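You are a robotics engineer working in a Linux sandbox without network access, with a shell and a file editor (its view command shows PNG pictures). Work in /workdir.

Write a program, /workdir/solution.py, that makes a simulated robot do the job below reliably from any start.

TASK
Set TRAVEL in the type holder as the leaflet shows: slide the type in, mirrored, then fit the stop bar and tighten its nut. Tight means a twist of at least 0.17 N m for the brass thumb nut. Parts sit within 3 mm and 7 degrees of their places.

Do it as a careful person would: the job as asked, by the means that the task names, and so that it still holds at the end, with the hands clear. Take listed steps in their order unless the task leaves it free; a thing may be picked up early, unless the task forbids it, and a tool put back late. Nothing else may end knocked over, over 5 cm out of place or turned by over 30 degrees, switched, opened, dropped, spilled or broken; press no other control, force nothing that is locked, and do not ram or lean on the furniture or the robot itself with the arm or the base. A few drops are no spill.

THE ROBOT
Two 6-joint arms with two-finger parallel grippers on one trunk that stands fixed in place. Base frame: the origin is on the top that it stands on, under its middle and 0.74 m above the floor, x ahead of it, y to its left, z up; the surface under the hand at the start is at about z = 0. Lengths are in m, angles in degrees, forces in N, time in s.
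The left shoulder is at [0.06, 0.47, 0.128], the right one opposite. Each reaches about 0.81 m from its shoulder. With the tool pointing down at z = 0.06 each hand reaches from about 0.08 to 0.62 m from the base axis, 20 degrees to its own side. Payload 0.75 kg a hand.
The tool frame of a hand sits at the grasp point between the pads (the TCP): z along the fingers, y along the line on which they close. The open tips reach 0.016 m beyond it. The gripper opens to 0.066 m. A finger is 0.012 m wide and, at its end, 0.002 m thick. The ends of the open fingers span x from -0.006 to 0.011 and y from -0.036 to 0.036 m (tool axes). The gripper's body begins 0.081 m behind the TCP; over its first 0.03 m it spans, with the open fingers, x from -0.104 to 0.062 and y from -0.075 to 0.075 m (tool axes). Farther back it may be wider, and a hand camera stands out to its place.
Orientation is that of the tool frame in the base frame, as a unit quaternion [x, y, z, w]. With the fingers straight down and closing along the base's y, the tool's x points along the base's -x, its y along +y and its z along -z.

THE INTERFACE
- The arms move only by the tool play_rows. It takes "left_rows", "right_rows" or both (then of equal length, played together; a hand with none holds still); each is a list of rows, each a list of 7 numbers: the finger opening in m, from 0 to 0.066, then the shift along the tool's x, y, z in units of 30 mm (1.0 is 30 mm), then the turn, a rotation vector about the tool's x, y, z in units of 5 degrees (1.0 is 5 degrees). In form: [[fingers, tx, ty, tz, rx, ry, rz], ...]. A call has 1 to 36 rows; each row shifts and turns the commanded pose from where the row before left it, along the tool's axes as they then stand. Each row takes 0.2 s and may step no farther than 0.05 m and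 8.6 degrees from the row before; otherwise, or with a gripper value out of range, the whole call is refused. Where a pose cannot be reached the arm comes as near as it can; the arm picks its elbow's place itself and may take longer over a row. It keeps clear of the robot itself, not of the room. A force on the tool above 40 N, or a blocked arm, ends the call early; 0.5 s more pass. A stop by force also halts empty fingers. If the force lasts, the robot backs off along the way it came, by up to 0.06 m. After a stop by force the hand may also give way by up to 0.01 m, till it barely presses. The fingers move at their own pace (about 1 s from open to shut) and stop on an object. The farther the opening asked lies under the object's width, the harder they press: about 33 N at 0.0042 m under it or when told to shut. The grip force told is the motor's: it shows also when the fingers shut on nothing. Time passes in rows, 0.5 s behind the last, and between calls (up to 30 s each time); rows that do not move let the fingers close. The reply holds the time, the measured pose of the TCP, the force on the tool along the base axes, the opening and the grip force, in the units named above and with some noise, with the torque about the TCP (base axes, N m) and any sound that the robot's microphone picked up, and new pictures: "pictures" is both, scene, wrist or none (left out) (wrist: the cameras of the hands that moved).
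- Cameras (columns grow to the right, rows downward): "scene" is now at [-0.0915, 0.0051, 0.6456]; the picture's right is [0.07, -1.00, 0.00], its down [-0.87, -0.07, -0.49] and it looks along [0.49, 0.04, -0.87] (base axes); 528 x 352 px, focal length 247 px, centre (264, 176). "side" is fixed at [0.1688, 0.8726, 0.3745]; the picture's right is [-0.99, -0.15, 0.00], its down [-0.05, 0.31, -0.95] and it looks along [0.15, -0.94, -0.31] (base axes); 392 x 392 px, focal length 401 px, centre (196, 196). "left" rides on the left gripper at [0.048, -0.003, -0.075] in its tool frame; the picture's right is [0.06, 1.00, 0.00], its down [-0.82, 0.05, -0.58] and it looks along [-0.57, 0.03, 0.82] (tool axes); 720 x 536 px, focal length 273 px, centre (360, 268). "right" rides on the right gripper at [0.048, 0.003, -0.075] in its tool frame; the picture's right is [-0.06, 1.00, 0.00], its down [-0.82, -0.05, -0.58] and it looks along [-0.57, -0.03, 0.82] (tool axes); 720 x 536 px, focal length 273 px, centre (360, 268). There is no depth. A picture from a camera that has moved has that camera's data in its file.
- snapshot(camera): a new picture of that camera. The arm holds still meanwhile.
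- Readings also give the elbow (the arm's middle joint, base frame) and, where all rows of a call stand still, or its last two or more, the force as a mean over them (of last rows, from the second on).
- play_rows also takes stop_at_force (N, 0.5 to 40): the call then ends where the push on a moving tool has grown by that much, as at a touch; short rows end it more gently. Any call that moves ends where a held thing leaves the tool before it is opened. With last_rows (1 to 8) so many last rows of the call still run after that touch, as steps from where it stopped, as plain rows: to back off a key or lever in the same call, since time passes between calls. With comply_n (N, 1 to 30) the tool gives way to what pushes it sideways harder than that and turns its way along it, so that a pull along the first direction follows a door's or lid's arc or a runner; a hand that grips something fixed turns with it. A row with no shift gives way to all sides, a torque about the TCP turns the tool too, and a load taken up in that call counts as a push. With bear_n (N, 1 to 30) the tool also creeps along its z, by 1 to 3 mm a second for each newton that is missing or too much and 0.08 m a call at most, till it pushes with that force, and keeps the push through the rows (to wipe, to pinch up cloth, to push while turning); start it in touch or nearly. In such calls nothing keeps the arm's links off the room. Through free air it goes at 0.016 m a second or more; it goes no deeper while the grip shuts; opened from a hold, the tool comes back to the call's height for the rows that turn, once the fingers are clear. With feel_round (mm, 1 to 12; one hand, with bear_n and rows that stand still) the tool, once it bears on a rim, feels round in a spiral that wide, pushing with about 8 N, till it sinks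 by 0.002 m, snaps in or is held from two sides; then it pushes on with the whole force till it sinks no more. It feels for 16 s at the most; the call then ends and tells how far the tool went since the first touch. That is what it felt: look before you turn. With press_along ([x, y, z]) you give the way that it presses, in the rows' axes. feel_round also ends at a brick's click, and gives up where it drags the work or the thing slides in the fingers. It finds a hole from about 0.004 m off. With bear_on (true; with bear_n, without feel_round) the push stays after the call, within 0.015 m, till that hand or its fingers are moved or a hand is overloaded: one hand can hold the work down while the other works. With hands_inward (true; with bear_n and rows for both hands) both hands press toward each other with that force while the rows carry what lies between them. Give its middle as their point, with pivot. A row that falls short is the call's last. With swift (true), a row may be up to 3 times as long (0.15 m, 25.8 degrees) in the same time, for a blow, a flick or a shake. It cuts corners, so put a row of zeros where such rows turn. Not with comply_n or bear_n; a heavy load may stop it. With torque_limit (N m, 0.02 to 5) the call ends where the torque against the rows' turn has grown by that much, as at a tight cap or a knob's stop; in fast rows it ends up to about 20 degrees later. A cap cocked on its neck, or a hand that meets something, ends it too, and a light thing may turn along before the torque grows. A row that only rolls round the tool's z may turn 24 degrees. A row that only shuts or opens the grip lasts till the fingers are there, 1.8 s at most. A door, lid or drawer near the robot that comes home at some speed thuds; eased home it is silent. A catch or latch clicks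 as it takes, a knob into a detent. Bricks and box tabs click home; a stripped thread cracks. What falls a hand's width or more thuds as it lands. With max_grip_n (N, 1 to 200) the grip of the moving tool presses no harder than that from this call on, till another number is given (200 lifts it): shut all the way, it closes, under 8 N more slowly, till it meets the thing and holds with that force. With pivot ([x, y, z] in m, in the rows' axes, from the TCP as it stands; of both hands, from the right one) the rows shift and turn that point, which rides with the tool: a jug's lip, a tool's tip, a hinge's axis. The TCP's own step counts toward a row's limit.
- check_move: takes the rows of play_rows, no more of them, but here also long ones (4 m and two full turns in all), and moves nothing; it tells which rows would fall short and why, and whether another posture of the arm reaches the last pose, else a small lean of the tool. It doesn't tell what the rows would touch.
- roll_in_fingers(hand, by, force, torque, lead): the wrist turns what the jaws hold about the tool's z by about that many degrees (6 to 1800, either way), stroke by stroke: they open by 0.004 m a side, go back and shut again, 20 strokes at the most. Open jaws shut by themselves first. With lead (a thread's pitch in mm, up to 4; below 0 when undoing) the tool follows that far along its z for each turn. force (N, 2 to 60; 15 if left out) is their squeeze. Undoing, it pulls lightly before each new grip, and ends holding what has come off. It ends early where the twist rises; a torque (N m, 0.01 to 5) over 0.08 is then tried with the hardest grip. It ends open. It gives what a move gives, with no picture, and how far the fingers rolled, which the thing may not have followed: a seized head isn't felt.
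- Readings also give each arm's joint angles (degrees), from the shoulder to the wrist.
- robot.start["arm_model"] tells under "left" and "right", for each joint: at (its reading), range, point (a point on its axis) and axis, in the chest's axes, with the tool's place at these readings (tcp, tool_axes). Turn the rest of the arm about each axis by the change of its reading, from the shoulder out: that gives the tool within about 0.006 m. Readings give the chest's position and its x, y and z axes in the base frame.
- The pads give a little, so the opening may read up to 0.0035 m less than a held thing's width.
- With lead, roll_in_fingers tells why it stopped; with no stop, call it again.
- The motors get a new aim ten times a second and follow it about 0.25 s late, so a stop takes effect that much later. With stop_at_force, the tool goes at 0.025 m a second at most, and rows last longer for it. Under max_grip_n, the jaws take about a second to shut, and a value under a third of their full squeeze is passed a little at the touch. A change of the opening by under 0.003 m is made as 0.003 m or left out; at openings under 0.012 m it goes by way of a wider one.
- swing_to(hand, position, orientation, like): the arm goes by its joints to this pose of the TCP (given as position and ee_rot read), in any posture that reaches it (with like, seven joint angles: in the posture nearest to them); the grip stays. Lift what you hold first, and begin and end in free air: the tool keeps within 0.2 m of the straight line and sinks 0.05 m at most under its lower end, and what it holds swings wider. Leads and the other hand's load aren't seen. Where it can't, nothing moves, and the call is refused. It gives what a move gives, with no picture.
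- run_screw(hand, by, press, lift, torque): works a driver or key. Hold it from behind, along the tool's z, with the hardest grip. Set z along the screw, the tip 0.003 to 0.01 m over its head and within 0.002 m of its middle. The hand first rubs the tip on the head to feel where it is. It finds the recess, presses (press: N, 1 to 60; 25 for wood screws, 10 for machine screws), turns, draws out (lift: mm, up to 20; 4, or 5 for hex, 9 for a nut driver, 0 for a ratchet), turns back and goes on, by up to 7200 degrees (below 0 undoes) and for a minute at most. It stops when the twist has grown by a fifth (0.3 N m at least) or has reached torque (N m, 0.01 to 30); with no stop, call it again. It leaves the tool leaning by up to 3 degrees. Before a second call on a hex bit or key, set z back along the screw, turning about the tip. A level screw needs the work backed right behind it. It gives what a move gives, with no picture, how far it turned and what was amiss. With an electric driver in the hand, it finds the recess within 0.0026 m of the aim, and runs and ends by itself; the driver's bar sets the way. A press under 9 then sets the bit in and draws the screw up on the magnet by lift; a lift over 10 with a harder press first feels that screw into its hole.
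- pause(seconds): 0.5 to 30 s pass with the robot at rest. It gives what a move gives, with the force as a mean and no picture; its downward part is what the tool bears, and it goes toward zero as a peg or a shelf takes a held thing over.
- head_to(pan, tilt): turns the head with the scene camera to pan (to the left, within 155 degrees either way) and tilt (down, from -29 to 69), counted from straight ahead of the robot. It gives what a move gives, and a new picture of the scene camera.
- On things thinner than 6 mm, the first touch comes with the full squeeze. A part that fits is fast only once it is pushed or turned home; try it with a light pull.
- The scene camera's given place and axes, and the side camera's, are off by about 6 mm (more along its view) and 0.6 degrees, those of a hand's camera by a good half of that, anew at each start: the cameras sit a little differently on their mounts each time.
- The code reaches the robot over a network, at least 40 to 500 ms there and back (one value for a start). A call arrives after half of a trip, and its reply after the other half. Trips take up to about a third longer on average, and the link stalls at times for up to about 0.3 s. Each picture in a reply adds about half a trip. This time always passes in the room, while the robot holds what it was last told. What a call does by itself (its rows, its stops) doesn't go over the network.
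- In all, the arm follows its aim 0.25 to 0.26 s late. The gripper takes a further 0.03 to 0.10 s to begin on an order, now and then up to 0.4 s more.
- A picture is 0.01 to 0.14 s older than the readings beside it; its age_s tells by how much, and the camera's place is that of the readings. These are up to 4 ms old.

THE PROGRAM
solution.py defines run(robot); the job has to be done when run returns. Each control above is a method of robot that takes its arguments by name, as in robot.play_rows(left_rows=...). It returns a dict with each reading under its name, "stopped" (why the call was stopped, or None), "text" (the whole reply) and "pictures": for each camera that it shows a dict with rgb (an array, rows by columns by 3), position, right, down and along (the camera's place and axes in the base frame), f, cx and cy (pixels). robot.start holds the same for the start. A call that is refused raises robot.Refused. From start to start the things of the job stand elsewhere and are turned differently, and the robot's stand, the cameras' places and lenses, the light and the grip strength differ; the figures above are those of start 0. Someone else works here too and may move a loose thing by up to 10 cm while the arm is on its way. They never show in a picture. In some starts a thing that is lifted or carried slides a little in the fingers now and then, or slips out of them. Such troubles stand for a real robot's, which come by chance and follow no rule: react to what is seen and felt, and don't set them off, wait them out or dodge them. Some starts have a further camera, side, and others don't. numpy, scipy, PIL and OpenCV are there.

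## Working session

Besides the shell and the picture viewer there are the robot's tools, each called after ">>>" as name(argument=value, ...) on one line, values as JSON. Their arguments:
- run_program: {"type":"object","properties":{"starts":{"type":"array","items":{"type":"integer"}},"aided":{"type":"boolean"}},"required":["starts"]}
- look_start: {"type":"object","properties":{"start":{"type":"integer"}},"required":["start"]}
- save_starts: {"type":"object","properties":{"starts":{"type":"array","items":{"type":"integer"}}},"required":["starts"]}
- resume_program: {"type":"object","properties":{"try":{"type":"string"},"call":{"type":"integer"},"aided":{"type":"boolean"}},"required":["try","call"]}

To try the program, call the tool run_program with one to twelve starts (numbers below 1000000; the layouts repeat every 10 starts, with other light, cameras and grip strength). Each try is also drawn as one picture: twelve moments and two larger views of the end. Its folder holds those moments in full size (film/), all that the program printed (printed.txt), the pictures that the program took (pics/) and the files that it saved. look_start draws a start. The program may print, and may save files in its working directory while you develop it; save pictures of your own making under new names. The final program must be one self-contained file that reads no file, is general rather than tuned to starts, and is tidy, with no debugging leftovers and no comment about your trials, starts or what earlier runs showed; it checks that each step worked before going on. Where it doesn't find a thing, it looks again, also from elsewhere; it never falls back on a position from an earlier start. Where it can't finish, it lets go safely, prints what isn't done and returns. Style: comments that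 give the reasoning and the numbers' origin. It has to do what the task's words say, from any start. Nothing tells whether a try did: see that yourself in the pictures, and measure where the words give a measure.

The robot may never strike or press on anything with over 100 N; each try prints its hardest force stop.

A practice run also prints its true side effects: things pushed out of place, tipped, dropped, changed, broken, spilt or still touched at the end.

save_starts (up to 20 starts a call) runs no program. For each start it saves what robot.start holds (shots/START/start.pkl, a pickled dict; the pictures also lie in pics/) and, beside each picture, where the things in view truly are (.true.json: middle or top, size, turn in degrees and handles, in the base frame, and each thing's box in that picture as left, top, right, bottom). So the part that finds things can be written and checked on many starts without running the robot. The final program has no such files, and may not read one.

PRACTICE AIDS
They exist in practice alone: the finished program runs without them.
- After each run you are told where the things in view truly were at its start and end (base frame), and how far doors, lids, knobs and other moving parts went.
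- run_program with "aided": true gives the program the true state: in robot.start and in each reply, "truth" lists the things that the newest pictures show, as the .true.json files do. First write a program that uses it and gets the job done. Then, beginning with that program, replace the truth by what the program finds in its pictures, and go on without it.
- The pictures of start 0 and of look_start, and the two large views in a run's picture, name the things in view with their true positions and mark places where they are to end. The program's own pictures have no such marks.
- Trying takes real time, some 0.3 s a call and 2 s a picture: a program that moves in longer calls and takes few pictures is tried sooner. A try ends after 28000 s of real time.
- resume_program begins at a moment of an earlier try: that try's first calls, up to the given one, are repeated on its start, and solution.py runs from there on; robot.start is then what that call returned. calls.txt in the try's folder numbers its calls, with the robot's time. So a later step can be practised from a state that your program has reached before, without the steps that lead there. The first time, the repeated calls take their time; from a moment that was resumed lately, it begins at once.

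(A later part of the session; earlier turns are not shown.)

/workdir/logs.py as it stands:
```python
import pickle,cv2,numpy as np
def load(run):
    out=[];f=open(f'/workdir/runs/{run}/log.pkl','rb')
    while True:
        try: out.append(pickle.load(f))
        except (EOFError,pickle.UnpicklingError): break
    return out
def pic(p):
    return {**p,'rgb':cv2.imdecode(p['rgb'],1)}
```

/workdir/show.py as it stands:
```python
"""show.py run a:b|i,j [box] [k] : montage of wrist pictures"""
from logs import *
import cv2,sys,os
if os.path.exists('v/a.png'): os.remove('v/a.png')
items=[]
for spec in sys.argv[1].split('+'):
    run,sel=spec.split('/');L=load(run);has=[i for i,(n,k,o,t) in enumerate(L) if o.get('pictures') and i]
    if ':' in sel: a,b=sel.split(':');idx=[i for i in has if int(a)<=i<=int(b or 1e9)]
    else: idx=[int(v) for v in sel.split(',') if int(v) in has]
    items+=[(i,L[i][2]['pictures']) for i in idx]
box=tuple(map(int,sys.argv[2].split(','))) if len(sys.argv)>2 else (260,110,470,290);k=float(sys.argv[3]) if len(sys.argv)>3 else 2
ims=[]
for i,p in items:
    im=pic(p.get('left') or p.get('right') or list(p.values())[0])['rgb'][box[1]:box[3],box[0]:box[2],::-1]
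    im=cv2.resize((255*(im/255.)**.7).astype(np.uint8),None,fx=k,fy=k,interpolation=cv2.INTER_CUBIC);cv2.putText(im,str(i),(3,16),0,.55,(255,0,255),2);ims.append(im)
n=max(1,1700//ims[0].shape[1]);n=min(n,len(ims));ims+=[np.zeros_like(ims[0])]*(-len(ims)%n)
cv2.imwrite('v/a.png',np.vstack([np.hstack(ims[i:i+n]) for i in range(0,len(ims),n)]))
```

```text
 468    stroke 33.9 33.7 True 180 0.02 24.0 [ 18.73 -42.55  39.5 ] None
 471       track thumb nut [-0.02 -0.52  0.3 ] [-0.08 -0.01  0.  ] 0.96
 479       settle 7 [-0.47  1.52 -2.6 ] [ 0.1   0.08 -0.07]
 482    stroke 33.2 33.5 True 180 0.07 23.0 [ 22.08 -42.27  42.97] None
 485       track thumb nut [ 0.05 -0.19  0.22] [-0.07 -0.   -0.  ] 0.99
 489    stroke 32.4 32.6 True 179 0.07 24.0 [ 19.95 -42.    39.97] None
 492       track thumb nut [0.17 0.22 0.46] [-0.07  0.01  0.  ] 0.99
 499    stroke 31.7 32.1 True 180 0.14 23.8 [ 19.42 -42.04  41.47] None
 502       track thumb nut [-0.3   0.58 -0.25] [-0.05  0.07 -0.  ] 0.95
 509       settle 7 [ 0.11  0.22 -0.12] [ 0.08 -0.22 -0.02]
 519    tighten [0.07 0.02 0.04 0.06 0.03] [0.   0.   0.11 0.25 0.26 0.32] 0.277 23.099999999999998 None
 522       holder [0.35 0.79] -0.4 0.72 172
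 522    final ornament [ 0.38 -0.17  0.37] 1.0
 522    final L [-0.55 -0.07  0.82] 1.0
 522    final E [-0.58  0.35  1.01] 1.0
 522    final V [-0.42  0.46  0.9 ] 1.0
 522    final A [-0.55  0.91  1.02] 1.0
 523       holder [ 0.03 -0.36] 0.07 0.77 177
 523    final R [-0.17  0.75  0.79] 1.0
 523    final T [-0.5   0.71  0.88] 1.0
 524       holder [-0.03 -0.01] -0.03 0.78 176
 524    final ornament [0.47 0.89 0.27] 1.0
 524    final spacer [0.22 0.91 1.06] 1.0
 524    final stop bar [-0.12 -0.63  1.04] 0.52
 524    final thumb nut [-0.04  0.   -0.89] 1.0
TRAVEL is set, the stop bar is on and its nut is tight.
cpu 43.44264649

start 33: the program ran to its end; ended at 1033 s after 388 calls; force stops 0; side effects: none; picture: runs/022_start33/film.png
truly, at the start (base frame, m): brass diamond ornament middle [0.315, 0.461, 0.014], turned -107.0 degrees; brass l letter middle [0.233, 0.008, 0.014], turned -91.0 degrees; brass e letter middle [0.3, 0.413, 0.014], turned -107.0 degrees; brass v letter middle [0.252, 0.48, 0.014], turned -107.0 degrees; brass a letter middle [0.177, 0.009, 0.014], turned -91.0 degrees; brass r letter middle [0.364, 0.393, 0.014], turned -107.0 degrees; brass t letter middle [0.378, 0.441, 0.014], turned -107.0 degrees; brass diamond ornament middle [0.289, 0.007, 0.014], turned -91.0 degrees; blank type spacer middle [0.176, -0.041, 0.014], turned -91.0 degrees; black stop bar middle [0.351, -0.019, 0.009], turned -1.0 degrees; brass thumb nut middle [0.292, -0.043, 0.012], turned 179.0 degrees; terrazzo candle base middle [0.33, -0.445, 0.064], turned -90.0 degrees; candle holder leaflet middle [0.605, -0.445, 0.133], turned -90.0 degrees; green saucer bead middle [0.446, -0.625, 0.016], turned -90.0 degrees; brass k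 letter middle [0.237, 0.432, 0.014], turned -107.0 degrees; green type tray middle [0.326, 0.431, 0.004], turned -107.0 degrees
truly, at the end (base frame, m): brass diamond ornament middle [0.33, 0.286, 0.024], turned -90.0 degrees; brass l letter middle [0.33, 0.272, 0.024], turned -90.0 degrees; brass e letter middle [0.33, 0.256, 0.024], turned -90.0 degrees; brass v letter middle [0.33, 0.239, 0.024], turned -90.0 degrees; brass a letter middle [0.33, 0.219, 0.024], turned -90.0 degrees; brass r letter middle [0.33, 0.2, 0.024], turned -90.0 degrees; brass t letter middle [0.32, 0.356, 0.01], turned 177.0 degrees; brass diamond ornament middle [0.289, 0.007, 0.014], turned -91.0 degrees; blank type spacer middle [0.176, -0.041, 0.014], turned -91.0 degrees; black stop bar middle [0.351, -0.019, 0.009], turned -1.0 degrees; brass thumb nut middle [0.292, -0.043, 0.012], turned 179.0 degrees; brass k letter middle [0.237, 0.432, 0.014], turned -107.0 degrees; green type tray middle [0.326, 0.431, 0.004], turned -107.0 degrees; wooden ball bead middle [0.302, -0.265, 0.023], turned -90.0 degrees; pink saucer bead middle [0.23, -0.265, 0.016], turned -90.0 degrees; teal drum bead middle [0.302, -0.193, 0.02], turned -90.0 degrees
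, 0.011]
left_contact_force: [0.9, -0.6, -0.3]
left_wrist_torque: [0.03, 0.04, 0.0]
left_width: 0.0
left_grip_force: 25.7
left_joint angles: [37.2, 8.1, 0.0, 109.6, -2.3, 62.3, 31.6]
left_elbow: [0.1412, 0.409, 0.41
 241       holder [-0.42  0.41] -0.04 0.82 215
 242       holder [-0.03 -0.5 ] 0.07 0.85 223
Trying again, as the T is nowhere to be seen.
 266    TROUBLE the T is nowhere to be seen right [ 369.09 -189.7   130.75] 65.9 time: 595.4
left_position: [0.3, 0.4058, 0.1657]
left_ee_rot: [-0.025, 1.0, 0.018, 0.004]
left_contact_force: [2.9, -1.5, 1.4]
left_wrist_torque: [-0.05, 0.03, -0.03]
left_width: 0.0659
left_grip_force: 0.0
left_joint angles: [16.6, -19.5, 0.0, 122.0, -2.1, 77.7, 19.9]
left_elbow: [0.0179, 0.483, 0.
 269       holder [-0.27 -0.05] 0.06 0.84 219
 270       holder [ 0.52 -0.73] -0.07 0.78 204
Trying again, as the T is nowhere to be seen.
 296    TROUBLE the T is nowhere to be seen right [ 369.33 -190.29  130.23] 65.9 time: 702.8
left_position: [0.3013, 0.4054, 0.1665]
left_ee_rot: [-0.023, 1.0, 0.016, 0.005]
left_contact_force: [1.5, -1.0, 0.8]
left_wrist_torque: [-0.01, -0.01, -0.06]
left_width: 0.0659
left_grip_force: 0.0
left_joint angles: [16.5, -19.3, 0.0, 121.8, -1.9, 77.6, 19.4]
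left_elbow: [0.0189, 0.482
 299       holder [-0.33  0.04] 0.04 0.84 218
 300       holder [-0.14  0.45] -0.02 0.78 203
Trying again, as the T is nowhere to be seen.
 326    TROUBLE the T is nowhere to be seen right [ 368.79 -189.98  130.35] 65.9 time: 810.6
left_position: [0.3016, 0.4062, 0.1679]
left_ee_rot: [-0.024, 1.0, 0.018, 0.004]
left_contact_force: [3.3, -1.1, 0.9]
left_wrist_torque: [0.05, -0.05, -0.01]
left_width: 0.0659
left_grip_force: 0.0
left_joint angles: [16.5, -19.2, 0.0, 121.4, -2.2, 78.1, 19.7]
left_elbow: [0.019, 0.482, 
 329       holder [-0.39  0.31] -0.02 0.84 219
 330       holder [0.03 0.29] -0.12 0.84 218
Trying again, as the T is nowhere to be seen.
 356    TROUBLE the T is nowhere to be seen right [ 370.85 -190.64  130.21] 65.9 time: 917.9
left_position: [0.3001, 0.4053, 0.1669]
left_ee_rot: [-0.026, 0.999, 0.018, 0.004]
left_contact_force: [0.6, -0.6, 0.0]
left_wrist_torque: [0.01, -0.01, -0.04]
left_width: 0.0659
left_grip_force: 0.0
left_joint angles: [16.8, -19.4, 0.0, 121.8, -2.2, 77.9, 20.2]
left_elbow: [0.0179, 0.48
 359       holder [-0.42  0.09] 0.05 0.81 211
 360       holder [0.22 0.25] -0.15 0.78 204
Stopped, as the T is nowhere to be seen.
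Not done: T, ornament, spacer, stop bar, thumb nut.
cpu 72.509659124

start 34: the program ran to its end; ended at 1301 s after 555 calls; force stops 0; side effects: none; picture: runs/022_start34/film.png
truly, at the start (base frame, m): brass diamond ornament middle [0.321, 0.386, 0.014], turned -84.0 degrees; brass l letter middle [0.301, -0.08, 0.014], turned -88.0 degrees; brass e letter middle [0.327, 0.336, 0.014], turned -84.0 degrees; brass v letter middle [0.256, 0.379, 0.014], turned -84.0 degrees; brass a letter middle [0.245, -0.082, 0.014], turned -88.0 degrees; brass r letter middle [0.392, 0.343, 0.014], turned -84.0 degrees; brass t letter middle [0.387, 0.393, 0.014], turned -84.0 degrees; brass diamond ornament middle [0.357, -0.078, 0.014], turned -88.0 degrees; blank type spacer middle [0.247, -0.132, 0.014], turned -88.0 degrees; black stop bar middle [0.42, -0.101, 0.009], turned 2.0 degrees; brass thumb nut middle [0.363, -0.128, 0.012], turned -178.0 degrees; blue type tray middle [0.331, -0.104, 0.004], turned -88.0 degrees; brass p letter middle [0.303, -0.13, 0.014], turned -88.0 degrees; steel type holder middle [0.33, 0.132, 0.02], turned -90.0 degrees; brass k letter middle [0.261, 0.33, 0.014], turned -84.0 degrees; wooden ball bead middle [0.374, -0.243, 0.023], turned -90.0 degrees
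truly, at the end (base frame, m): brass diamond ornament middle [0.335, 0.228, 0.024], turned -88.0 degrees; brass l letter middle [0.335, 0.214, 0.024], turned -88.0 degrees; brass e letter middle [0.335, 0.198, 0.024], turned -88.0 degrees; brass v letter middle [0.336, 0.181, 0.024], turned -88.0 degrees; brass a letter middle [0.337, 0.161, 0.024], turned -88.0 degrees; brass r letter middle [0.337, 0.142, 0.024], turned -88.0 degrees; brass t letter middle [0.338, 0.124, 0.024], turned -88.0 degrees; brass diamond ornament middle [0.339, 0.109, 0.024], turned -88.0 degrees; blank type spacer middle [0.34, 0.096, 0.024], turned -88.0 degrees; black stop bar middle [0.34, 0.082, 0.027], turned 93.0 degrees; brass thumb nut middle [0.359, 0.082, 0.039], turned -75.0 degrees; brass k letter middle [0.261, 0.33, 0.014], turned -84.0 degrees; green type tray middle [0.343, 0.363, 0.004], turned -84.0 degrees; pink saucer bead middle [0.23, -0.243, 0.016], turned -90.0 degrees; pink saucer bead middle [0.23, -0.315, 0.016], turned -90.0 degrees; teal drum bead middle [0.302, -0.243, 0.02], turned -90.0 degrees
1.99  41.68] None
 478       track thumb nut [-0.4   0.11 -0.21] [-0.08  0.   -0.  ] 0.96
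 486       settle 7 [ 0.86 -0.14 -0.15] [-0.1  -0.19 -0.2 ]
 489    stroke 33.2 33.0 True -179 0.08 23.2 [ 19.36 -42.13  40.37] None
 492       track thumb nut [ 0.22  0.28 -0.5 ] [-0.07 -0.01  0.  ] 0.99
 498    stroke 32.4 31.9 True -179 0.07 24.1 [ 19.1  -42.53  38.95] None
 501       track thumb nut [-0.2  -0.37  0.12] [-0.08 -0.02  0.  ] 0.96
 509       settle 7 [-0.93  0.82 -1.45] [ 0.22  0.3  -0.18]
 511    stroke 31.7 31.8 False -32 -0.04 0.0 [ 14.94 -39.95  41.2 ] stopped in row 29 (left hand): the held thing left the tool; the commanded pose is now the measured one
 513       track thumb nut [0. 0. 0.] [0. 0. 0.] 0
Trying again, as the thumb nut is not where it should be.
 513    TROUBLE the thumb nut is not where it should be left [352.23  90.99  40.9 ] 38.1 time: 1221.7
left_position: [0.3446, 0.0901, 0.0604]
left_ee_rot: [-0.294, 0.955, -0.013, -0.031]
left_contact_force: [3.1, -5.2, -1.3]
left_wrist_torque: [-0.03, 0.06, -0.06]
left_width: 0.0381
left_grip_force: 0.2
left_joint angles: [51.5, 28.0, 0.0, 82.6, 4.3, 69.4, 84.2]
left_elbow: [0.1799, 0.3
 516       holder [ 0.14 -0.  ] -0.04 0.83 217
 517       holder [ 0.23 -0.12] -0.03 0.86 225
 518 found thumb nut [369.9   90.04  34.03] 0 0.98
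 520       track thumb nut [ 0.21 -1.05 -2.63] [-0.09  0.02 -0.  ] 0.98
 527       settle 7 [ 0.09 -0.56 -0.58] [-0.02 -0.23 -0.13]
 529    stroke 34.0 31.4 False 73 -0.13 23.0 [ 17.65 -44.91  41.98] stopped in row 13 (left hand): the torque grew by the amount asked; the commanded pose is now the measured one
 531       track thumb nut [-0.91  0.33  0.28] [-0.06  0.09 -0.  ] 0.96
 548    tighten [0.02 0.04 0.07 0.08 0.06] [ 0.    0.    0.12  0.07  0.04 -0.01  0.15  0.3   0.34  0.38] 0.344 23.0 None
 551       holder [0.54 1.03] -0.1 0.73 165
 551    final ornament [ 0.3  -0.17  0.22] 1.0
 551    final L [-0.67 -0.19  1.04] 1.0
 551    final E [-0.59  0.21  1.12] 1.0
 551    final V [-0.56  0.3   1.  ] 0.99
 551    final A [-0.3   0.23  1.02] 0.99
 552       holder [ 0.07 -0.44] 0.06 0.8 184
 552    final R [-0.45  0.15  0.59] 1.0
 552    final T [-0.37  0.14  0.41] 0.98
 553       holder [-0.2   0.09] 0.15 0.77 183
 553    final ornament [0.24 0.24 0.06] 1.0
 553    final spacer [0.01 0.25 0.51] 1.0
 553    final stop bar [-0.1   0.47  2.68] 0.47
 553    final thumb nut [-0.32 -0.29 -0.53] 0.98
TRAVEL is set, the stop bar is on and its nut is tight.
cpu 42.98679299

start 35: the program ran to its end; ended at 1070 s after 476 calls; force stops 0; side effects: none; picture: runs/022_start35/film.png
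truly, at the start (base frame, m): brass diamond ornament middle [0.305, 0.394, 0.014], turned -108.0 degrees; brass l letter middle [0.218, -0.062, 0.014], turned -87.0 degrees; brass e letter middle [0.289, 0.346, 0.014], turned -108.0 degrees; brass v letter middle [0.242, 0.414, 0.014], turned -108.0 degrees; brass a letter middle [0.162, -0.065, 0.014], turned -87.0 degrees; brass r letter middle [0.352, 0.326, 0.014], turned -108.0 degrees; brass t letter middle [0.368, 0.373, 0.014], turned -108.0 degrees; brass diamond ornament middle [0.274, -0.06, 0.014], turned -87.0 degrees; blank type spacer middle [0.164, -0.115, 0.014], turned -87.0 degrees; black stop bar middle [0.337, -0.082, 0.009], turned 3.0 degrees; brass thumb nut middle [0.28, -0.11, 0.012], turned -177.0 degrees; blue type tray middle [0.248, -0.086, 0.004], turned -87.0 degrees; brass p letter middle [0.22, -0.112, 0.014], turned -87.0 degrees; steel type holder middle [0.33, 0.132, 0.02], turned -90.0 degrees; teal drum bead middle [0.302, -0.243, 0.02], turned -90.0 degrees; pink saucer bead middle [0.23, -0.243, 0.016], turned -90.0 degrees
truly, at the end (base frame, m): brass diamond ornament middle [0.33, 0.236, 0.024], turned -90.0 degrees; brass l letter middle [0.33, 0.222, 0.024], turned -90.0 degrees; brass e letter middle [0.33, 0.206, 0.024], turned -90.0 degrees; brass v letter middle [0.33, 0.189, 0.024], turned -90.0 degrees; brass a letter middle [0.33, 0.169, 0.024], turned -90.0 degrees; brass r letter middle [0.33, 0.15, 0.024], turned -90.0 degrees; brass t letter middle [0.33, 0.133, 0.024], turned -90.0 degrees; brass diamond ornament middle [0.33, 0.117, 0.024], turned -90.0 degrees; blank type spacer middle [0.33, 0.104, 0.024], turned -90.0 degrees; black stop bar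 middle [0.33, 0.089, 0.027], turned 90.0 degrees; brass thumb nut middle [0.349, 0.089, 0.039], turned -68.0 degrees; brass k letter middle [0.227, 0.367, 0.014], turned -108.0 degrees; green type tray middle [0.315, 0.364, 0.004], turned -108.0 degrees; pink saucer bead middle [0.23, -0.243, 0.016], turned -90.0 degrees; teal drum bead middle [0.302, -0.243, 0.02], turned -90.0 degrees; pink saucer bead middle [0.23, -0.315, 0.016], turned -90.0 degrees
1  0.17 -0.  ] 0.95
 377       settle 7 [-0.01  0.37  0.19] [-0.22 -0.16 -0.1 ]
 378    nut down [0.03 1.28 0.96] [-0.1, -0.7, 4.2]
 379    nut rolled -1.5955416155034996 [0.2, -2.9, 4.4] None
 380    nut pull -0.0059716788195984805 -1.601513294323098 [-0.1, -1.3, -12.4]
 384       track thumb nut [-0.51 -0.19 -0.37] [-0.09  0.01 -0.  ] 0.98
 389    stroke 37.0 36.6 True 179 0.06 24.0 [ 19.2  -42.6   43.83] None
 392       track thumb nut [ 0.27 -0.01 -0.49] [-0.08 -0.   -0.  ] 0.98
 400       settle 7 [ 0.95 -0.67 -0.33] [-0.23 -0.25  0.07]
 403    stroke 36.2 35.7 True 179 0.02 23.3 [ 18.14 -42.68  42.19] None
 406       track thumb nut [-0.13 -0.16 -0.36] [-0.09  0.   -0.  ] 0.94
 410    stroke 35.5 35.1 True 179 0.03 23.3 [ 17.68 -42.55  42.81] None
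 413       track thumb nut [-0.41 -0.16 -0.46] [-0.09  0.    0.  ] 0.96
 417    stroke 34.7 34.2 True 179 0.08 24.0 [ 20.38 -42.26  41.13] None
 420       track thumb nut [ 0.6   0.22 -0.37] [-0.07 -0.02  0.  ] 0.94
 424    stroke 33.9 33.6 True 179 0.04 23.3 [ 18.32 -42.58  40.9 ] None
 427       track thumb nut [-0.13 -0.16 -0.61] [-0.08 -0.02  0.  ] 0.94
 434    stroke 33.2 32.6 True 179 0.03 24.0 [ 19.19 -42.43  39.73] None
 437       track thumb nut [ 0.25  0.03 -0.35] [-0.1  -0.03 -0.  ] 0.98
 441    stroke 32.4 32.1 True 179 0.05 23.3 [ 18.33 -42.55  39.83] None
 444       track thumb nut [ 0.25  0.39 -0.61] [-0.1  -0.04  0.  ] 0.94
 448    stroke 31.7 31.0 False 46 -0.18 23.3 [ 19.25 -41.94  37.91] stopped in row 17 (left hand): the torque grew by the amount asked; the commanded pose is now the measured one
 450       track thumb nut [-0.39  0.18 -0.77] [-0.06  0.05  0.  ] 0.95
 458       settle 7 [-0.44 -0.24  0.39] [ 0.29  0.07 -0.1 ]
 469    tighten [0.04 0.08 0.02 0.03 0.05] [0.   0.   0.16 0.2  0.24 0.31 0.34] 0.3 23.0 None
 472       holder [-0.3   1.23] -0.19 0.76 183
 472    final ornament [-0.09 -0.63  0.35] 1.0
 472    final L [-0.28 -0.36  0.02] 1.0
 472    final E [-0.31 -0.03  0.62] 0.99
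 472    final V [-0.59  0.07  0.68] 0.99
 472    final A [-0.69  0.6   1.18] 1.0
 473       holder [ 0.36 -1.04] -0.01 0.8 189
 473    final R [0.03 0.59 0.27] 1.0
 473    final T [-0.49  0.46  0.64] 0.99
 474       holder [0.08 0.06] 0.21 0.77 190
 474    final ornament [0.1  0.6  0.84] 1.0
 474    final spacer [-0.46  0.46  2.92] 1.0
 474    final stop bar [ 0.65 -0.73  0.41] 0.51
 474    final thumb nut [ 0.49 -0.13 -1.84] 0.99
TRAVEL is set, the stop bar is on and its nut is tight.
cpu 38.615039246

start 36: the program ran to its end; ended at 1251 s after 487 calls; force stops 0; side effects: none; picture: runs/022_start36/film.png
truly, at the start (base frame, m): brass diamond ornament middle [0.284, 0.42, 0.014], turned -80.0 degrees; brass l letter middle [0.211, -0.037, 0.014], turned -71.0 degrees; brass e letter middle [0.293, 0.37, 0.014], turned -80.0 degrees; brass v letter middle [0.219, 0.408, 0.014], turned -80.0 degrees; brass a letter middle [0.159, -0.056, 0.014], turned -71.0 degrees; brass r letter middle [0.358, 0.382, 0.014], turned -80.0 degrees; brass t letter middle [0.349, 0.431, 0.014], turned -80.0 degrees; brass diamond ornament middle [0.264, -0.019, 0.014], turned -71.0 degrees; blank type spacer middle [0.175, -0.103, 0.014], turned -71.0 degrees; black stop bar middle [0.331, -0.022, 0.009], turned 19.0 degrees; brass thumb nut middle [0.285, -0.065, 0.012], turned -161.0 degrees; terrazzo candle base middle [0.33, -0.445, 0.064], turned -90.0 degrees; candle holder leaflet middle [0.605, -0.445, 0.133], turned -90.0 degrees; green saucer bead middle [0.446, -0.625, 0.016], turned -90.0 degrees; teal drum bead middle [0.374, -0.265, 0.02], turned -90.0 degrees; beeswax candle middle [0.374, -0.697, 0.051], turned -90.0 degrees
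truly, at the end (base frame, m): brass diamond ornament middle [0.33, 0.287, 0.024], turned -90.0 degrees; brass l letter middle [0.329, 0.272, 0.024], turned -90.0 degrees; brass e letter middle [0.329, 0.257, 0.024], turned -90.0 degrees; brass v letter middle [0.33, 0.239, 0.024], turned -90.0 degrees; brass a letter middle [0.329, 0.22, 0.024], turned -90.0 degrees; brass r letter middle [0.329, 0.201, 0.024], turned -90.0 degrees; brass t letter middle [0.329, 0.183, 0.024], turned -90.0 degrees; brass diamond ornament middle [0.329, 0.167, 0.024], turned -90.0 degrees; blank type spacer middle [0.33, 0.154, 0.024], turned -90.0 degrees; black stop bar middle [0.329, 0.139, 0.027], turned 90.0 degrees; brass thumb nut middle [0.348, 0.139, 0.039], turned -63.0 degrees; green type tray middle [0.307, 0.398, 0.004], turned -80.0 degrees; brass k letter middle [0.228, 0.358, 0.014], turned -80.0 degrees; pink saucer bead middle [0.23, -0.265, 0.016], turned -90.0 degrees; wooden ball bead middle [0.302, -0.265, 0.023], turned -90.0 degrees; pink saucer bead middle [0.23, -0.193, 0.016], turned -90.0 degrees
-179 0.09 23.099999999999998 [ 20.64 -42.61  43.26] None
 369       track thumb nut [-0.13  0.52 -1.77] [-0.05  0.05  0.  ] 0.91
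 377       settle 7 [ 0.48  0.53 -0.24] [ 0.23 -0.05 -0.07]
 379    stroke 35.2 33.5 False 41 -0.07 24.1 [ 17.58 -44.55  43.25] stopped in row 18 (left hand): the torque grew by the amount asked; the commanded pose is now the measured one
 381       track thumb nut [0.35 0.08 2.34] [-0.05  0.04 -0.  ] 0.91
 389       settle 7 [-0.16  0.95 -0.48] [0.22 0.03 0.01]
 409    tighten [0.05 0.04 0.08 0.06 0.04] [ 0.    0.    0.    0.01  0.05  0.04  0.04 -0.01  0.04  0.05  0.05  0.07  0.09 -0.01  0.03  0.01] 0.068 23.5 None
 411       track thumb nut [-0.38 -0.41 -0.89] [-0.04  0.05 -0.  ] 0.91
 418    stroke 35.1 34.2 True -179 0.08 23.099999999999998 [ 19.33 -42.79  42.37] None
 421       track thumb nut [ 0.18 -0.1  -1.11] [-0.05  0.04  0.  ] 0.9
 426    stroke 34.3 33.2 True -179 0.07 24.1 [ 19.03 -42.53  40.97] None
 429       track thumb nut [-0.27  0.17 -1.33] [-0.03  0.05 -0.  ] 0.95
 436    stroke 33.6 32.2 True -179 0.07 23.099999999999998 [ 19.77 -42.84  40.77] None
 439       track thumb nut [-0.04  0.06 -0.65] [-0.03  0.05 -0.  ] 0.98
 447       settle 7 [-0.58  0.66 -0.68] [ 0.31  0.03 -0.22]
 450    stroke 32.8 32.2 True -179 0.05 23.900000000000002 [ 19.52 -42.71  40.51] None
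 453       track thumb nut [ 0.23 -0.21 -0.13] [-0.06  0.01 -0.  ] 0.94
 461       settle 7 [ 0.17 -0.63 -0.96] [ 0.07 -0.05 -0.14]
 464    stroke 32.0 31.9 False -100 -0.16 23.3 [ 19.5  -38.94  41.06] stopped in row 4 (left hand): the torque grew by the amount asked; the commanded pose is now the measured one
 466       track thumb nut [-0.59  0.34  0.02] [-0.03  0.06 -0.  ] 0.96
 480    tighten [0.01 0.09 0.01 0.08 0.03] [0.   0.   0.09 0.26 0.32 0.38] 0.319 23.099999999999998 None
 483       holder [0.22 0.33] -0.1 0.74 171
 483    final ornament [0.13 0.02 0.01] 1.0
 483    final L [-0.46  0.05  0.71] 1.0
 483    final E [-0.41  0.45  0.77] 1.0
 483    final V [-0.1   0.54  0.65] 1.0
 483    final A [-0.59  1.03  1.16] 1.0
 484       holder [0.32 0.08] 0.07 0.75 166
 484    final R [-0.46  0.65  0.75] 1.0
 484    final T [-0.41  0.6   0.75] 1.0
 485       holder [0.2  0.06] -0.04 0.78 180
 485    final ornament [-0.1   0.42  0.61] 1.0
 485    final spacer [-0.22  0.28  2.1 ] 1.0
 485    final stop bar [-0.8  -1.07  4.25] 0.43
 485    final thumb nut [ 0.14 -0.25 -1.16] 0.99
TRAVEL is set, the stop bar is on and its nut is tight.
cpu 39.099958838

start 38: the program ran to its end; ended at 767 s after 378 calls; force stops 0; side effects: none; picture: runs/022_start38/film.png
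truly, at the start (base frame, m): brass diamond ornament middle [0.286, 0.458, 0.014], turned -84.0 degrees; brass l letter middle [0.228, -0.024, 0.014], turned -86.0 degrees; brass e letter middle [0.291, 0.408, 0.014], turned -84.0 degrees; brass v letter middle [0.22, 0.451, 0.014], turned -84.0 degrees; brass a letter middle [0.172, -0.028, 0.014], turned -86.0 degrees; brass r letter middle [0.357, 0.415, 0.014], turned -84.0 degrees; brass t letter middle [0.351, 0.465, 0.014], turned -84.0 degrees; brass diamond ornament middle [0.284, -0.021, 0.014], turned -86.0 degrees; blank type spacer middle [0.175, -0.078, 0.014], turned -86.0 degrees; black stop bar middle [0.347, -0.041, 0.009], turned 4.0 degrees; brass thumb nut middle [0.291, -0.07, 0.012], turned -176.0 degrees; terrazzo candle base middle [0.33, -0.445, 0.064], turned -90.0 degrees; candle holder leaflet middle [0.605, -0.445, 0.133], turned -90.0 degrees; green type tray middle [0.307, 0.435, 0.004], turned -84.0 degrees; green saucer bead middle [0.446, -0.625, 0.016], turned -90.0 degrees; teal drum bead middle [0.374, -0.265, 0.02], turned -90.0 degrees
truly, at the end (base frame, m): brass diamond ornament middle [0.33, 0.286, 0.024], turned -90.0 degrees; brass l letter middle [0.33, 0.272, 0.024], turned -90.0 degrees; brass e letter middle [0.33, 0.256, 0.024], turned -90.0 degrees; brass v letter middle [0.33, 0.239, 0.024], turned -90.0 degrees; brass a letter middle [0.33, 0.219, 0.024], turned -90.0 degrees; brass r letter middle [0.33, 0.2, 0.024], turned -90.0 degrees; brass t letter middle [0.33, 0.182, 0.024], turned -90.0 degrees; brass diamond ornament middle [0.33, 0.167, 0.024], turned -90.0 degrees; blank type spacer middle [0.33, 0.153, 0.024], turned -90.0 degrees; black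 stop bar middle [0.347, -0.041, 0.009], turned 4.0 degrees; brass thumb nut middle [0.291, -0.07, 0.012], turned -176.0 degrees; brass k letter middle [0.225, 0.401, 0.014], turned -84.0 degrees; green type tray middle [0.307, 0.435, 0.004], turned -84.0 degrees; wooden ball bead middle [0.302, -0.265, 0.023], turned -90.0 degrees; pink saucer bead middle [0.23, -0.265, 0.016], turned -90.0 degrees; teal drum bead middle [0.374, -0.265, 0.02], turned -90.0 degrees
1.3]
left_wrist_torque: [-0.03, -0.05, -0.01]
left_width: 0.0658
left_grip_force: 0.0
left_joint angles: [59.4, 46.8, 0.0, 45.7, -1.4, 87.1, 61.1]
left_elbow: [0.1922, 0.246,
 346       holder [-0.07  0.06] -0.02 0.97 252
 347       holder [-0.23  0.36] 0.13 0.86 225
 348       holder [-0.22  0.17] 0.04 0.8 167
 348    seated [ 0.87  0.14 -0.81] 0.21 0.0
 350 found stop bar [339.45 -12.21  17.8 ] 92 1.0
Trying again, as the stop bar is not where it was.
 352    TROUBLE the stop bar is not where it was left [339.31 -11.24  61.12] 65.8 time: 675.5
left_position: [0.3493, -0.01, 0.0754]
left_ee_rot: [-0.011, 1.0, 0.007, 0.011]
left_contact_force: [-2.9, 5.9, -1.1]
left_wrist_torque: [-0.03, -0.02, -0.06]
left_width: 0.0658
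left_grip_force: 0.1
left_joint angles: [59.5, 47.3, 0.0, 45.0, -1.5, 87.7, 60.7]
left_elbow: [0.193, 0.2452, 
 354       holder [ 0.03 -0.09] 0.01 0.95 247
 355       holder [-0.08  0.2 ] -0.06 0.9 236
 356       holder [-0.13  0.49] 0.1 0.78 159
 356    seated [ 1.07  0.15 -1.36] 0.25 0.0
 358 found stop bar [339.84 -12.24  17.83] 93 0.97
Trying again, as the stop bar is not where it was.
 360    TROUBLE the stop bar is not where it was left [341.52 -11.42  61.2 ] 65.8 time: 703.9
left_position: [0.3514, -0.01, 0.0755]
left_ee_rot: [-0.014, 1.0, 0.003, 0.014]
left_contact_force: [-3.4, 7.2, -0.6]
left_wrist_torque: [-0.05, -0.04, -0.08]
left_width: 0.0658
left_grip_force: 0.0
left_joint angles: [59.3, 47.0, 0.0, 45.5, -1.5, 86.9, 61.0]
left_elbow: [0.1931, 0.246, 
 362       holder [-0.1   0.14] -0.03 0.96 250
 363       holder [-0.1   0.56] 0.17 0.9 234
 364       holder [-0.01  0.24] -0.13 0.77 158
 364    seated [ 0.34  0.22 -0.12] 0.22 0.0
 366 found stop bar [339.5  -11.95  17.6 ] 93 0.98
Trying again, as the stop bar is not where it was.
 368    TROUBLE the stop bar is not where it was left [340.19 -10.46  62.8 ] 65.8 time: 732.2
left_position: [0.3501, -0.009, 0.0771]
left_ee_rot: [-0.011, 1.0, 0.001, 0.013]
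left_contact_force: [-3.6, 6.1, 0.3]
left_wrist_torque: [-0.01, -0.02, -0.05]
left_width: 0.0658
left_grip_force: 0.1
left_joint angles: [59.3, 46.5, 0.0, 46.4, -1.3, 86.6, 60.7]
left_elbow: [0.192, 0.2481, 
 370       holder [-0.02  0.01] -0.02 0.96 251
 371       holder [0.5  0.09] -0.07 0.89 231
 372       holder [-0.17  0.44] 0.02 0.82 166
 372    seated [-1.73  0.35  4.43] 0.3 0.0
 374 found stop bar [339.55 -12.3   17.61] 93 0.99
Stopped, as the stop bar is not where it was.
Not done: stop bar, thumb nut.
cpu 48.37636267
```

```bash
cd /workdir; python rep.py 022
```

```text
##### runs/022_start7 ['TRAVEL is set, the stop bar is on and its nut is tight.']
  29    look left ornament [ 25.9  -12.67  -0.18] 3.3 1.0
 200       track A [-0.68 -3.26  0.76] [ 0.   -0.04  0.3 ] 0.96
 250       holder [ 0.39 -2.06] 0.07 0.88 138
 310       slide -97.0 [ 0.25  2.22 -1.85]
 360       slide -91.0 [-1.07  0.32  2.6 ]
 447    nut down [-0.18 -0.07  1.18] [-0.1, 0.0, 5.3]
 449    nut pull 0.183652606247783 -2.454493388734157 [-0.9, -0.6, -14.7]
 510    stroke 32.4 32.7 False 22 -0.09 24.1 [ 17.57 -42.76  40.48] stopped in row 21 (left hand): the torque grew by the amount asked; the commanded pose is now the meas
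 540    tighten [0.07 0.   0.   0.03 0.03] [0.   0.   0.06 0.04 0.04 0.06 0.05 0.03 0.06 0.01 0.07 0.03 0.05 0.06 0.02 0.01] 0.046 23.0 None
 548    stroke 32.2 33.0 False -104 -0.17 23.0 [ 19.57 -41.86  39.78] stopped in row 4 (left hand): the torque grew by the amount asked; the commanded pose is now the mea
 563    tighten [0.05 0.08 0.01 0.05 0.04] [0.   0.   0.07 0.08 0.16 0.26 0.28 0.37] 0.299 23.0 None
##### runs/022_start21 ['TRAVEL is set, the stop bar is on and its nut is tight.']
  92       slide -97.0 [ 1.27 -2.96  3.09]
 253       slide -91.0 [-2.65 -0.05 -1.59]
 412    bar 24.0 [-0.58  0.91 -6.65] [-3.7, 3.3, 14.5]
 458    nut down [-0.16  0.33  0.86] [-0.2, 0.0, 6.4]
 460    nut pull 0.20648040396090295 -2.5365601806997233 [2.6, -2.6, -13.7]
 536    stroke 31.7 31.5 False -23 0.01 0.0 [ 22.99 -46.61  42.6 ] stopped in row 28 (left hand): the held thing left the tool
 538       track thumb nut [0. 0. 0.] [0. 0. 0.] 0
 538    TROUBLE the thumb nut is not where it should be left [340.49 135.12  41.26] 38.1 time: 1194.8
 543 found thumb nut [325.59 137.01  33.76] 0 1.0
 545       track thumb nut [-0.07 -0.29 -2.47] [-0.07  0.05  0.  ] 0.99
 555    stroke 33.8 31.3 False 65 -0.02 23.3 [ 19.08 -42.47  41.35] stopped in row 12 (left hand): the torque grew by the amount asked; the commanded pose is now the meas
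 578    tighten [-0.03  0.01 -0.02  0.06  0.05] [0.   0.   0.09 0.07 0.01 0.12 0.31 0.36 0.39] 0.351 23.099999999999998 None
##### runs/022_start29 ['TRAVEL is set, the stop bar is on and its nut is tight.']
 385    nut down [0.23 0.26 1.52] [0.1, 0.0, 4.4]
 387    nut pull -0.024109216594837335 -2.7930446920121383 [2.0, -5.3, -13.2]
 466    stroke 31.7 32.1 False 75 0.01 23.2 [ 18.87 -41.72  38.1 ] stopped in row 11 (left hand): the torque grew by the amount asked; the commanded pose is now the measu
 488    tighten [0.07 0.06 0.02 0.06 0.01] [ 0.    0.    0.05 -0.    0.15  0.21  0.31  0.34] 0.286 23.0 None
##### runs/022_start30 ['TRAVEL is set, the stop bar is on and its nut is tight.']
  45       slide -97.0 [-1.78  2.23 -1.98]
 211    TROUBLE the left arm was stopped: stopped in row 6 (left hand): the held thing left the tool left [370.25 334.13  52.3
 217 found R [370.2  335.     3.34] 10 0.99
 363    TROUBLE the left arm was stopped: stopped in row 6 (left hand): the held thing left the tool left [331.46  36.84  61.7
 371    seated [-1.97  0.38  4.65] 0.24 0.0
 373 found stop bar [331.57  40.47  10.88] 86 1.0
 403    seated [ 0.15  0.1  -1.07] 0.65 1.0
 432    nut down [0.41 0.33 1.07] [0.3, 2.0, 4.9]
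 434    nut pull 0.28593766426944 -2.2324419524964583 [2.8, -3.3, -12.8]
 510    stroke 31.7 30.8 False -9 0.03 0.0 [ 22.48 -41.73  41.83] stopped in row 26 (left hand): the held thing left the tool
 512       track thumb nut [-0.  0.  0.] [0. 0. 0.] 0
 512    TROUBLE the thumb nut is not where it should be left [349.45  94.06  39.68] 38.4 time: 1119.6
 517 found thumb nut [333.88  96.46  34.39] 0 1.0
 519       track thumb nut [-0.12 -1.29 -2.87] [-0.08 -0.01  0.  ] 0.9
 526    stroke 34.4 31.5 False 62 -0.12 23.099999999999998 [ 17.98 -44.35  41.83] stopped in row 13 (left hand): the torque grew by the amount asked; the commanded pose i
 572    tighten [0.02 0.03 0.05 0.   0.06] [ 0.    0.    0.12  0.09  0.04  0.01  0.04  0.11  0.2   0.3   0.24  0.22  0.14  0.15  0.16  0.12  0.08  0.04  0.    0.11  0.2  
##### runs/022_start32 ['TRAVEL is set, the stop bar is on and its nut is tight.']
  47       slide 25.0 [-1.8  -1.16  2.47]
  67    TROUBLE the left arm was stopped: stopped in row 6 (left hand): the held thing left the tool left [286.8  -13.94  57.9
  73 found L [286.8  -12.73   3.09] -13 0.98
  90       slide -97.0 [-1.42  0.36 -3.7 ]
  93       slide -55.0 [-0.17  1.13 -2.31]
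  95       slide -15.0 [ 2.13  1.01 -0.95]
  96       slide 5.0 [ 1.67  0.65 -1.8 ]
 124       slide -97.0 [-1.19  1.33 -2.46]
 125       slide -91.0 [-1.25  1.84 -1.91]
 131       slide 25.0 [-0.73  2.54  0.66]
 205       slide -97.0 [-0.2   1.03 -2.42]
 251    TROUBLE the T is not where it was left [334.92 424.35  61.26] 34.8 time: 600.8
 255 found T [246.71 437.12   4.85] -71 1.0
 332       slide -97.0 [-1.14  0.55 -3.25]
 394       track thumb nut [ 0.51  1.96 -2.76] [-0.26  0.07  0.  ] 1.0
 426    nut down [ 0.05 -0.11  1.62] [0.1, 0.3, 4.2]
 428    nut pull 0.6114522028888629 -2.3296090051887575 [1.0, -2.8, -14.5]
 519    tighten [0.07 0.02 0.04 0.06 0.03] [0.   0.   0.11 0.25 0.26 0.32] 0.277 23.099999999999998 None
##### runs/022_start33 ['Stopped, as the T is nowhere to be seen.', 'Not done: T, ornament, spacer, stop bar, thumb nut.']
  99       track E [-0.  0.  0.] [-0. -0.  0.] 0
  99    TROUBLE the E is not where it should be left [294.94 408.66  29.54] 27.900000000000002 time: 241.8
 104 found E [324.03 402.08   4.2 ] -3 0.97
 109    TROUBLE the left arm was stopped: stopped in row 6 (left hand): the held thing left the tool left [322.93 401.23  59.8
 114 found E [319.32 399.27   3.88] -9 0.97
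 238    TROUBLE the left arm was stopped: stopped in row 10 (left hand): the held thing left the tool left [344.44 251.57  61.
 266    TROUBLE the T is nowhere to be seen right [ 369.09 -189.7   130.75] 65.9 time: 595.4
 296    TROUBLE the T is nowhere to be seen right [ 369.33 -190.29  130.23] 65.9 time: 702.8
 326    TROUBLE the T is nowhere to be seen right [ 368.79 -189.98  130.35] 65.9 time: 810.6
 356    TROUBLE the T is nowhere to be seen right [ 370.85 -190.64  130.21] 65.9 time: 917.9
##### runs/022_start34 ['TRAVEL is set, the stop bar is on and its nut is tight.']
 389    seated [ 0.41  0.41 -0.79] 0.7 1.0
 422    nut down [-0.15  0.52  1.19] [1.1, -1.1, 4.7]
 424    nut pull 0.37216796851852507 -1.7156539489958078 [-1.1, -0.5, -13.3]
 511    stroke 31.7 31.8 False -32 -0.04 0.0 [ 14.94 -39.95  41.2 ] stopped in row 29 (left hand): the held thing left the tool; the commanded pose is now the measured on
 513       track thumb nut [0. 0. 0.] [0. 0. 0.] 0
 513    TROUBLE the thumb nut is not where it should be left [352.23  90.99  40.9 ] 38.1 time: 1221.7
 518 found thumb nut [369.9   90.04  34.03] 0 0.98
 520       track thumb nut [ 0.21 -1.05 -2.63] [-0.09  0.02 -0.  ] 0.98
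 529    stroke 34.0 31.4 False 73 -0.13 23.0 [ 17.65 -44.91  41.98] stopped in row 13 (left hand): the torque grew by the amount asked; the commanded pose is now the meas
 548    tighten [0.02 0.04 0.07 0.08 0.06] [ 0.    0.    0.12  0.07  0.04 -0.01  0.15  0.3   0.34  0.38] 0.344 23.0 None
##### runs/022_start35 ['TRAVEL is set, the stop bar is on and its nut is tight.']
 175       slide -97.0 [-1.67  1.28 -1.93]
 301       slide -97.0 [-1.25  0.96 -2.28]
 378    nut down [0.03 1.28 0.96] [-0.1, -0.7, 4.2]
 380    nut pull -0.0059716788195984805 -1.601513294323098 [-0.1, -1.3, -12.4]
 448    stroke 31.7 31.0 False 46 -0.18 23.3 [ 19.25 -41.94  37.91] stopped in row 17 (left hand): the torque grew by the amount asked; the commanded pose is now the meas
 469    tighten [0.04 0.08 0.02 0.03 0.05] [0.   0.   0.16 0.2  0.24 0.31 0.34] 0.3 23.0 None
##### runs/022_start36 ['TRAVEL is set, the stop bar is on and its nut is tight.']
  49       slide 25.0 [-1.82 -2.11 -0.64]
  73       slide -97.0 [-1.64  0.15 -2.7 ]
 336    nut down [-0.18  0.15  0.96] [0.5, 0.5, 4.9]
 338    nut pull 0.30114137300568444 -1.801370579365134 [2.6, -2.9, -13.4]
 355    stroke 36.2 35.7 False 10 -0.07 23.099999999999998 [ 17.75 -42.98  43.4 ] stopped in row 24 (left hand): the torque grew by the amount asked; the commanded pose i
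 379    stroke 35.2 33.5 False 41 -0.07 24.1 [ 17.58 -44.55  43.25] stopped in row 18 (left hand): the torque grew by the amount asked; the commanded pose is now the meas
 381       track thumb nut [0.35 0.08 2.34] [-0.05  0.04 -0.  ] 0.91
 409    tighten [0.05 0.04 0.08 0.06 0.04] [ 0.    0.    0.    0.01  0.05  0.04  0.04 -0.01  0.04  0.05  0.05  0.07  0.09 -0.01  0.03  0.01] 0.068 23.5 None
 464    stroke 32.0 31.9 False -100 -0.16 23.3 [ 19.5  -38.94  41.06] stopped in row 4 (left hand): the torque grew by the amount asked; the commanded pose is now the mea
 480    tighten [0.01 0.09 0.01 0.08 0.03] [0.   0.   0.09 0.26 0.32 0.38] 0.319 23.099999999999998 None
##### runs/022_start38 ['Stopped, as the stop bar is not where it was.', 'Not done: stop bar, thumb nut.']
  19 cal right [317.78 140.97] 5.28 [0.73 0.63 0.52 0.52] [0.21 0.22 0.21 0.32]
  62    look left L [ -2.93 -43.79  -5.33] 0.4 1.0
  98       track E [0. 0. 0.] [-0.  0.  0.] 0
  98    TROUBLE the E is not where it should be left [287.55 406.16  29.75] 27.900000000000002 time: 236.0
 103 found E [265.89 459.75   4.36] -15 1.0
 181    look left A [ -0.86 -43.82  -4.41] 1.2 1.0
 253       holder [ 1.09 -2.  ] 0.01 0.9 152
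 274    look left ornament [ -7.08 -45.08  -1.17] 1.2 1.0
 309    look left spacer [ -2.46 -42.06 -13.01] 1.1 0.95
 316       track spacer [ 1.76  0.18 -2.58] [ 0.36 -0.51  0.53] 0.94
 336    TROUBLE the stop bar is not where it was left [338.55 -16.08  64.45] 65.8 time: 618.9
 340    seated [-0.37  0.75  1.81] 0.23 0.0
 342 found stop bar [339.16 -11.98  16.77] 93 1.0
 344    TROUBLE the stop bar is not where it was left [339.34 -11.79  62.72] 65.8 time: 647.4
 348    seated [ 0.87  0.14 -0.81] 0.21 0.0
 350 found stop bar [339.45 -12.21  17.8 ] 92 1.0
 352    TROUBLE the stop bar is not where it was left [339.31 -11.24  61.12] 65.8 time: 675.5
 356    seated [ 1.07  0.15 -1.36] 0.25 0.0
 358 found stop bar [339.84 -12.24  17.83] 93 0.97
 360    TROUBLE the stop bar is not where it was left [341.52 -11.42  61.2 ] 65.8 time: 703.9
 364    seated [ 0.34  0.22 -0.12] 0.22 0.0
 366 found stop bar [339.5  -11.95  17.6 ] 93 0.98
 368    TROUBLE the stop bar is not where it was left [340.19 -10.46  62.8 ] 65.8 time: 732.2
 372    seated [-1.73  0.35  4.43] 0.3 0.0
 374 found stop bar [339.55 -12.3   17.61] 93 0.99
```

```bash
cd /workdir && python - <<'EOF'
from logs import *
L=load('022_start33')
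for i in range(236,262):
    for t in L[i][2].get('truth',[]):
        if t['name']=='brass t letter': print(i,list(L[i][2].get('pictures',{})),t)
EOF
python show.py 022_start33/240:250 0,0,720,400 0.78; grep -h "cal " runs/022_start*/printed.txt | grep right | cut -c1-150
```

```text
236 [] {'name': 'brass t letter', 'centre': [0.378, 0.441, 0.014], 'size': [0.017, 0.024, 0.021], 'yaw': -107.0, 'tilt': 0, 'foot_top_z': [0.004, 0.025]}
237 [] {'name': 'brass t letter', 'centre': [0.378, 0.441, 0.06], 'size': [0.017, 0.024, 0.021], 'yaw': -107.0, 'tilt': 0, 'foot_top_z': [0.05, 0.071]}
238 ['left'] {'name': 'brass t letter', 'centre': [0.32, 0.356, 0.01], 'size': [0.017, 0.024, 0.021], 'yaw': 177.0, 'tilt': 180, 'foot_top_z': [0.0, 0.021]}
239 [] {'name': 'brass t letter', 'centre': [0.32, 0.356, 0.01], 'size': [0.017, 0.024, 0.021], 'yaw': 177.0, 'tilt': 180, 'foot_top_z': [0.0, 0.021]}
240 [] {'name': 'brass t letter', 'centre': [0.32, 0.356, 0.01], 'size': [0.017, 0.024, 0.021], 'yaw': 177.0, 'tilt': 180, 'foot_top_z': [0.0, 0.021]}
241 ['left'] {'name': 'brass t letter', 'centre': [0.32, 0.356, 0.01], 'size': [0.017, 0.024, 0.021], 'yaw': 177.0, 'tilt': 180, 'foot_top_z': [0.0, 0.021]}
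242 ['left'] {'name': 'brass t letter', 'centre': [0.32, 0.356, 0.01], 'size': [0.017, 0.024, 0.021], 'yaw': 177.0, 'tilt': 180, 'foot_top_z': [0.0, 0.021]}
243 ['left'] {'name': 'brass t letter', 'centre': [0.32, 0.356, 0.01], 'size': [0.017, 0.024, 0.021], 'yaw': 177.0, 'tilt': 180, 'foot_top_z': [0.0, 0.021]}
244 ['left'] {'name': 'brass t letter', 'centre': [0.32, 0.356, 0.01], 'size': [0.017, 0.024, 0.021], 'yaw': 177.0, 'tilt': 180, 'foot_top_z': [0.0, 0.021]}
245 ['left'] {'name': 'brass t letter', 'centre': [0.32, 0.356, 0.01], 'size': [0.017, 0.024, 0.021], 'yaw': 177.0, 'tilt': 180, 'foot_top_z': [0.0, 0.021]}
246 ['left'] {'name': 'brass t letter', 'centre': [0.32, 0.356, 0.01], 'size': [0.017, 0.024, 0.021], 'yaw': 177.0, 'tilt': 180, 'foot_top_z': [0.0, 0.021]}
247 ['left'] {'name': 'brass t letter', 'centre': [0.32, 0.356, 0.01], 'size': [0.017, 0.024, 0.021], 'yaw': 177.0, 'tilt': 180, 'foot_top_z': [0.0, 0.021]}
248 ['left'] {'name': 'brass t letter', 'centre': [0.32, 0.356, 0.01], 'size': [0.017, 0.024, 0.021], 'yaw': 177.0, 'tilt': 180, 'foot_top_z': [0.0, 0.021]}
249 ['left'] {'name': 'brass t letter', 'centre': [0.32, 0.356, 0.01], 'size': [0.017, 0.024, 0.021], 'yaw': 177.0, 'tilt': 180, 'foot_top_z': [0.0, 0.021]}
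250 ['left'] {'name': 'brass t letter', 'centre': [0.32, 0.356, 0.01], 'size': [0.017, 0.024, 0.021], 'yaw': 177.0, 'tilt': 180, 'foot_top_z': [0.0, 0.021]}
251 ['left'] {'name': 'brass t letter', 'centre': [0.32, 0.356, 0.01], 'size': [0.017, 0.024, 0.021], 'yaw': 177.0, 'tilt': 180, 'foot_top_z': [0.0, 0.021]}
252 ['left'] {'name': 'brass t letter', 'centre': [0.32, 0.356, 0.01], 'size': [0.017, 0.024, 0.021], 'yaw': 177.0, 'tilt': 180, 'foot_top_z': [0.0, 0.021]}
253 ['left'] {'name': 'brass t letter', 'centre': [0.32, 0.356, 0.01], 'size': [0.017, 0.024, 0.021], 'yaw': 177.0, 'tilt': 180, 'foot_top_z': [0.0, 0.021]}
254 [] {'name': 'brass t letter', 'centre': [0.32, 0.356, 0.01], 'size': [0.017, 0.024, 0.021], 'yaw': 177.0, 'tilt': 180, 'foot_top_z': [0.0, 0.021]}
255 ['right'] {'name': 'brass t letter', 'centre': [0.32, 0.356, 0.01], 'size': [0.017, 0.024, 0.021], 'yaw': 177.0, 'tilt': 180, 'foot_top_z': [0.0, 0.021]}
256 ['right'] {'name': 'brass t letter', 'centre': [0.32, 0.356, 0.01], 'size': [0.017, 0.024, 0.021], 'yaw': 177.0, 'tilt': 180, 'foot_top_z': [0.0, 0.021]}
257 ['right'] {'name': 'brass t letter', 'centre': [0.32, 0.356, 0.01], 'size': [0.017, 0.024, 0.021], 'yaw': 177.0, 'tilt': 180, 'foot_top_z': [0.0, 0.021]}
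258 ['right'] {'name': 'brass t letter', 'centre': [0.32, 0.356, 0.01], 'size': [0.017, 0.024, 0.021], 'yaw': 177.0, 'tilt': 180, 'foot_top_z': [0.0, 0.021]}
259 [] {'name': 'brass t letter', 'centre': [0.32, 0.356, 0.01], 'size': [0.017, 0.024, 0.021], 'yaw': 177.0, 'tilt': 180, 'foot_top_z': [0.0, 0.021]}
260 ['left'] {'name': 'brass t letter', 'centre': [0.32, 0.356, 0.01], 'size': [0.017, 0.024, 0.021], 'yaw': 177.0, 'tilt': 180, 'foot_top_z': [0.0, 0.021]}
261 ['left'] {'name': 'brass t letter', 'centre': [0.32, 0.356, 0.01], 'size': [0.017, 0.024, 0.021], 'yaw': 177.0, 'tilt': 180, 'foot_top_z': [0.0, 0.021]}
  19 cal right [331.24 187.19] 0.57 [0.94 0.93 0.93 0.98 0.87 0.9  0.93] [1.   1.   1.   0.98 0.98 0.77 1.  ]
  20 cal right [332.   180.08] -0.33 [0.93 0.94 0.93 0.96 0.89 0.92 0.92] [0.96 1.   1.   1.   0.97 0.78 1.  ]
  19 cal right [337.31 129.14] -0.37 [0.94 0.91 0.93 0.91 0.88 0.9  0.92] [0.99 1.   1.   0.99 0.98 1.   1.  ]
  19 cal right [321.82 184.96] 0.41 [0.93 0.93 0.91 0.9  0.9  0.9  0.92] [1.   1.   1.   1.   1.   0.79 0.94]
  20 cal right [314.9  189.33] 0.69 [0.94 0.94 0.93 0.91 0.86 0.9  0.91] [0.91 1.   1.   0.93 0.99 1.   0.94]
  19 cal right [339.42 126.98] -0.77 [0.92 0.94 0.92 0.95 0.88 0.9  0.9 ] [0.97 1.   1.   0.97 0.97 0.72 1.  ]
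  19 cal right [337.79 128.63] -0.44 [0.93 0.94 0.94 0.94 0.91 0.91 0.93] [1.   1.   1.   0.99 1.   1.   1.  ]
  19 cal right [316.48 188.55] 0.6 [0.92 0.9  0.89 0.86 0.89 0.91 0.9 ] [0.99 1.   1.   1.   0.98 1.   1.  ]
  19 cal right [317.78 140.97] 5.28 [0.73 0.63 0.52 0.52] [0.21 0.22 0.21 0.32]
  19 cal right [332.12 136.61] 0.76 [0.94 0.93 0.93 0.9  0.88 0.9  0.91] [0.99 1.   1.   1.   0.98 1.   0.99]
```

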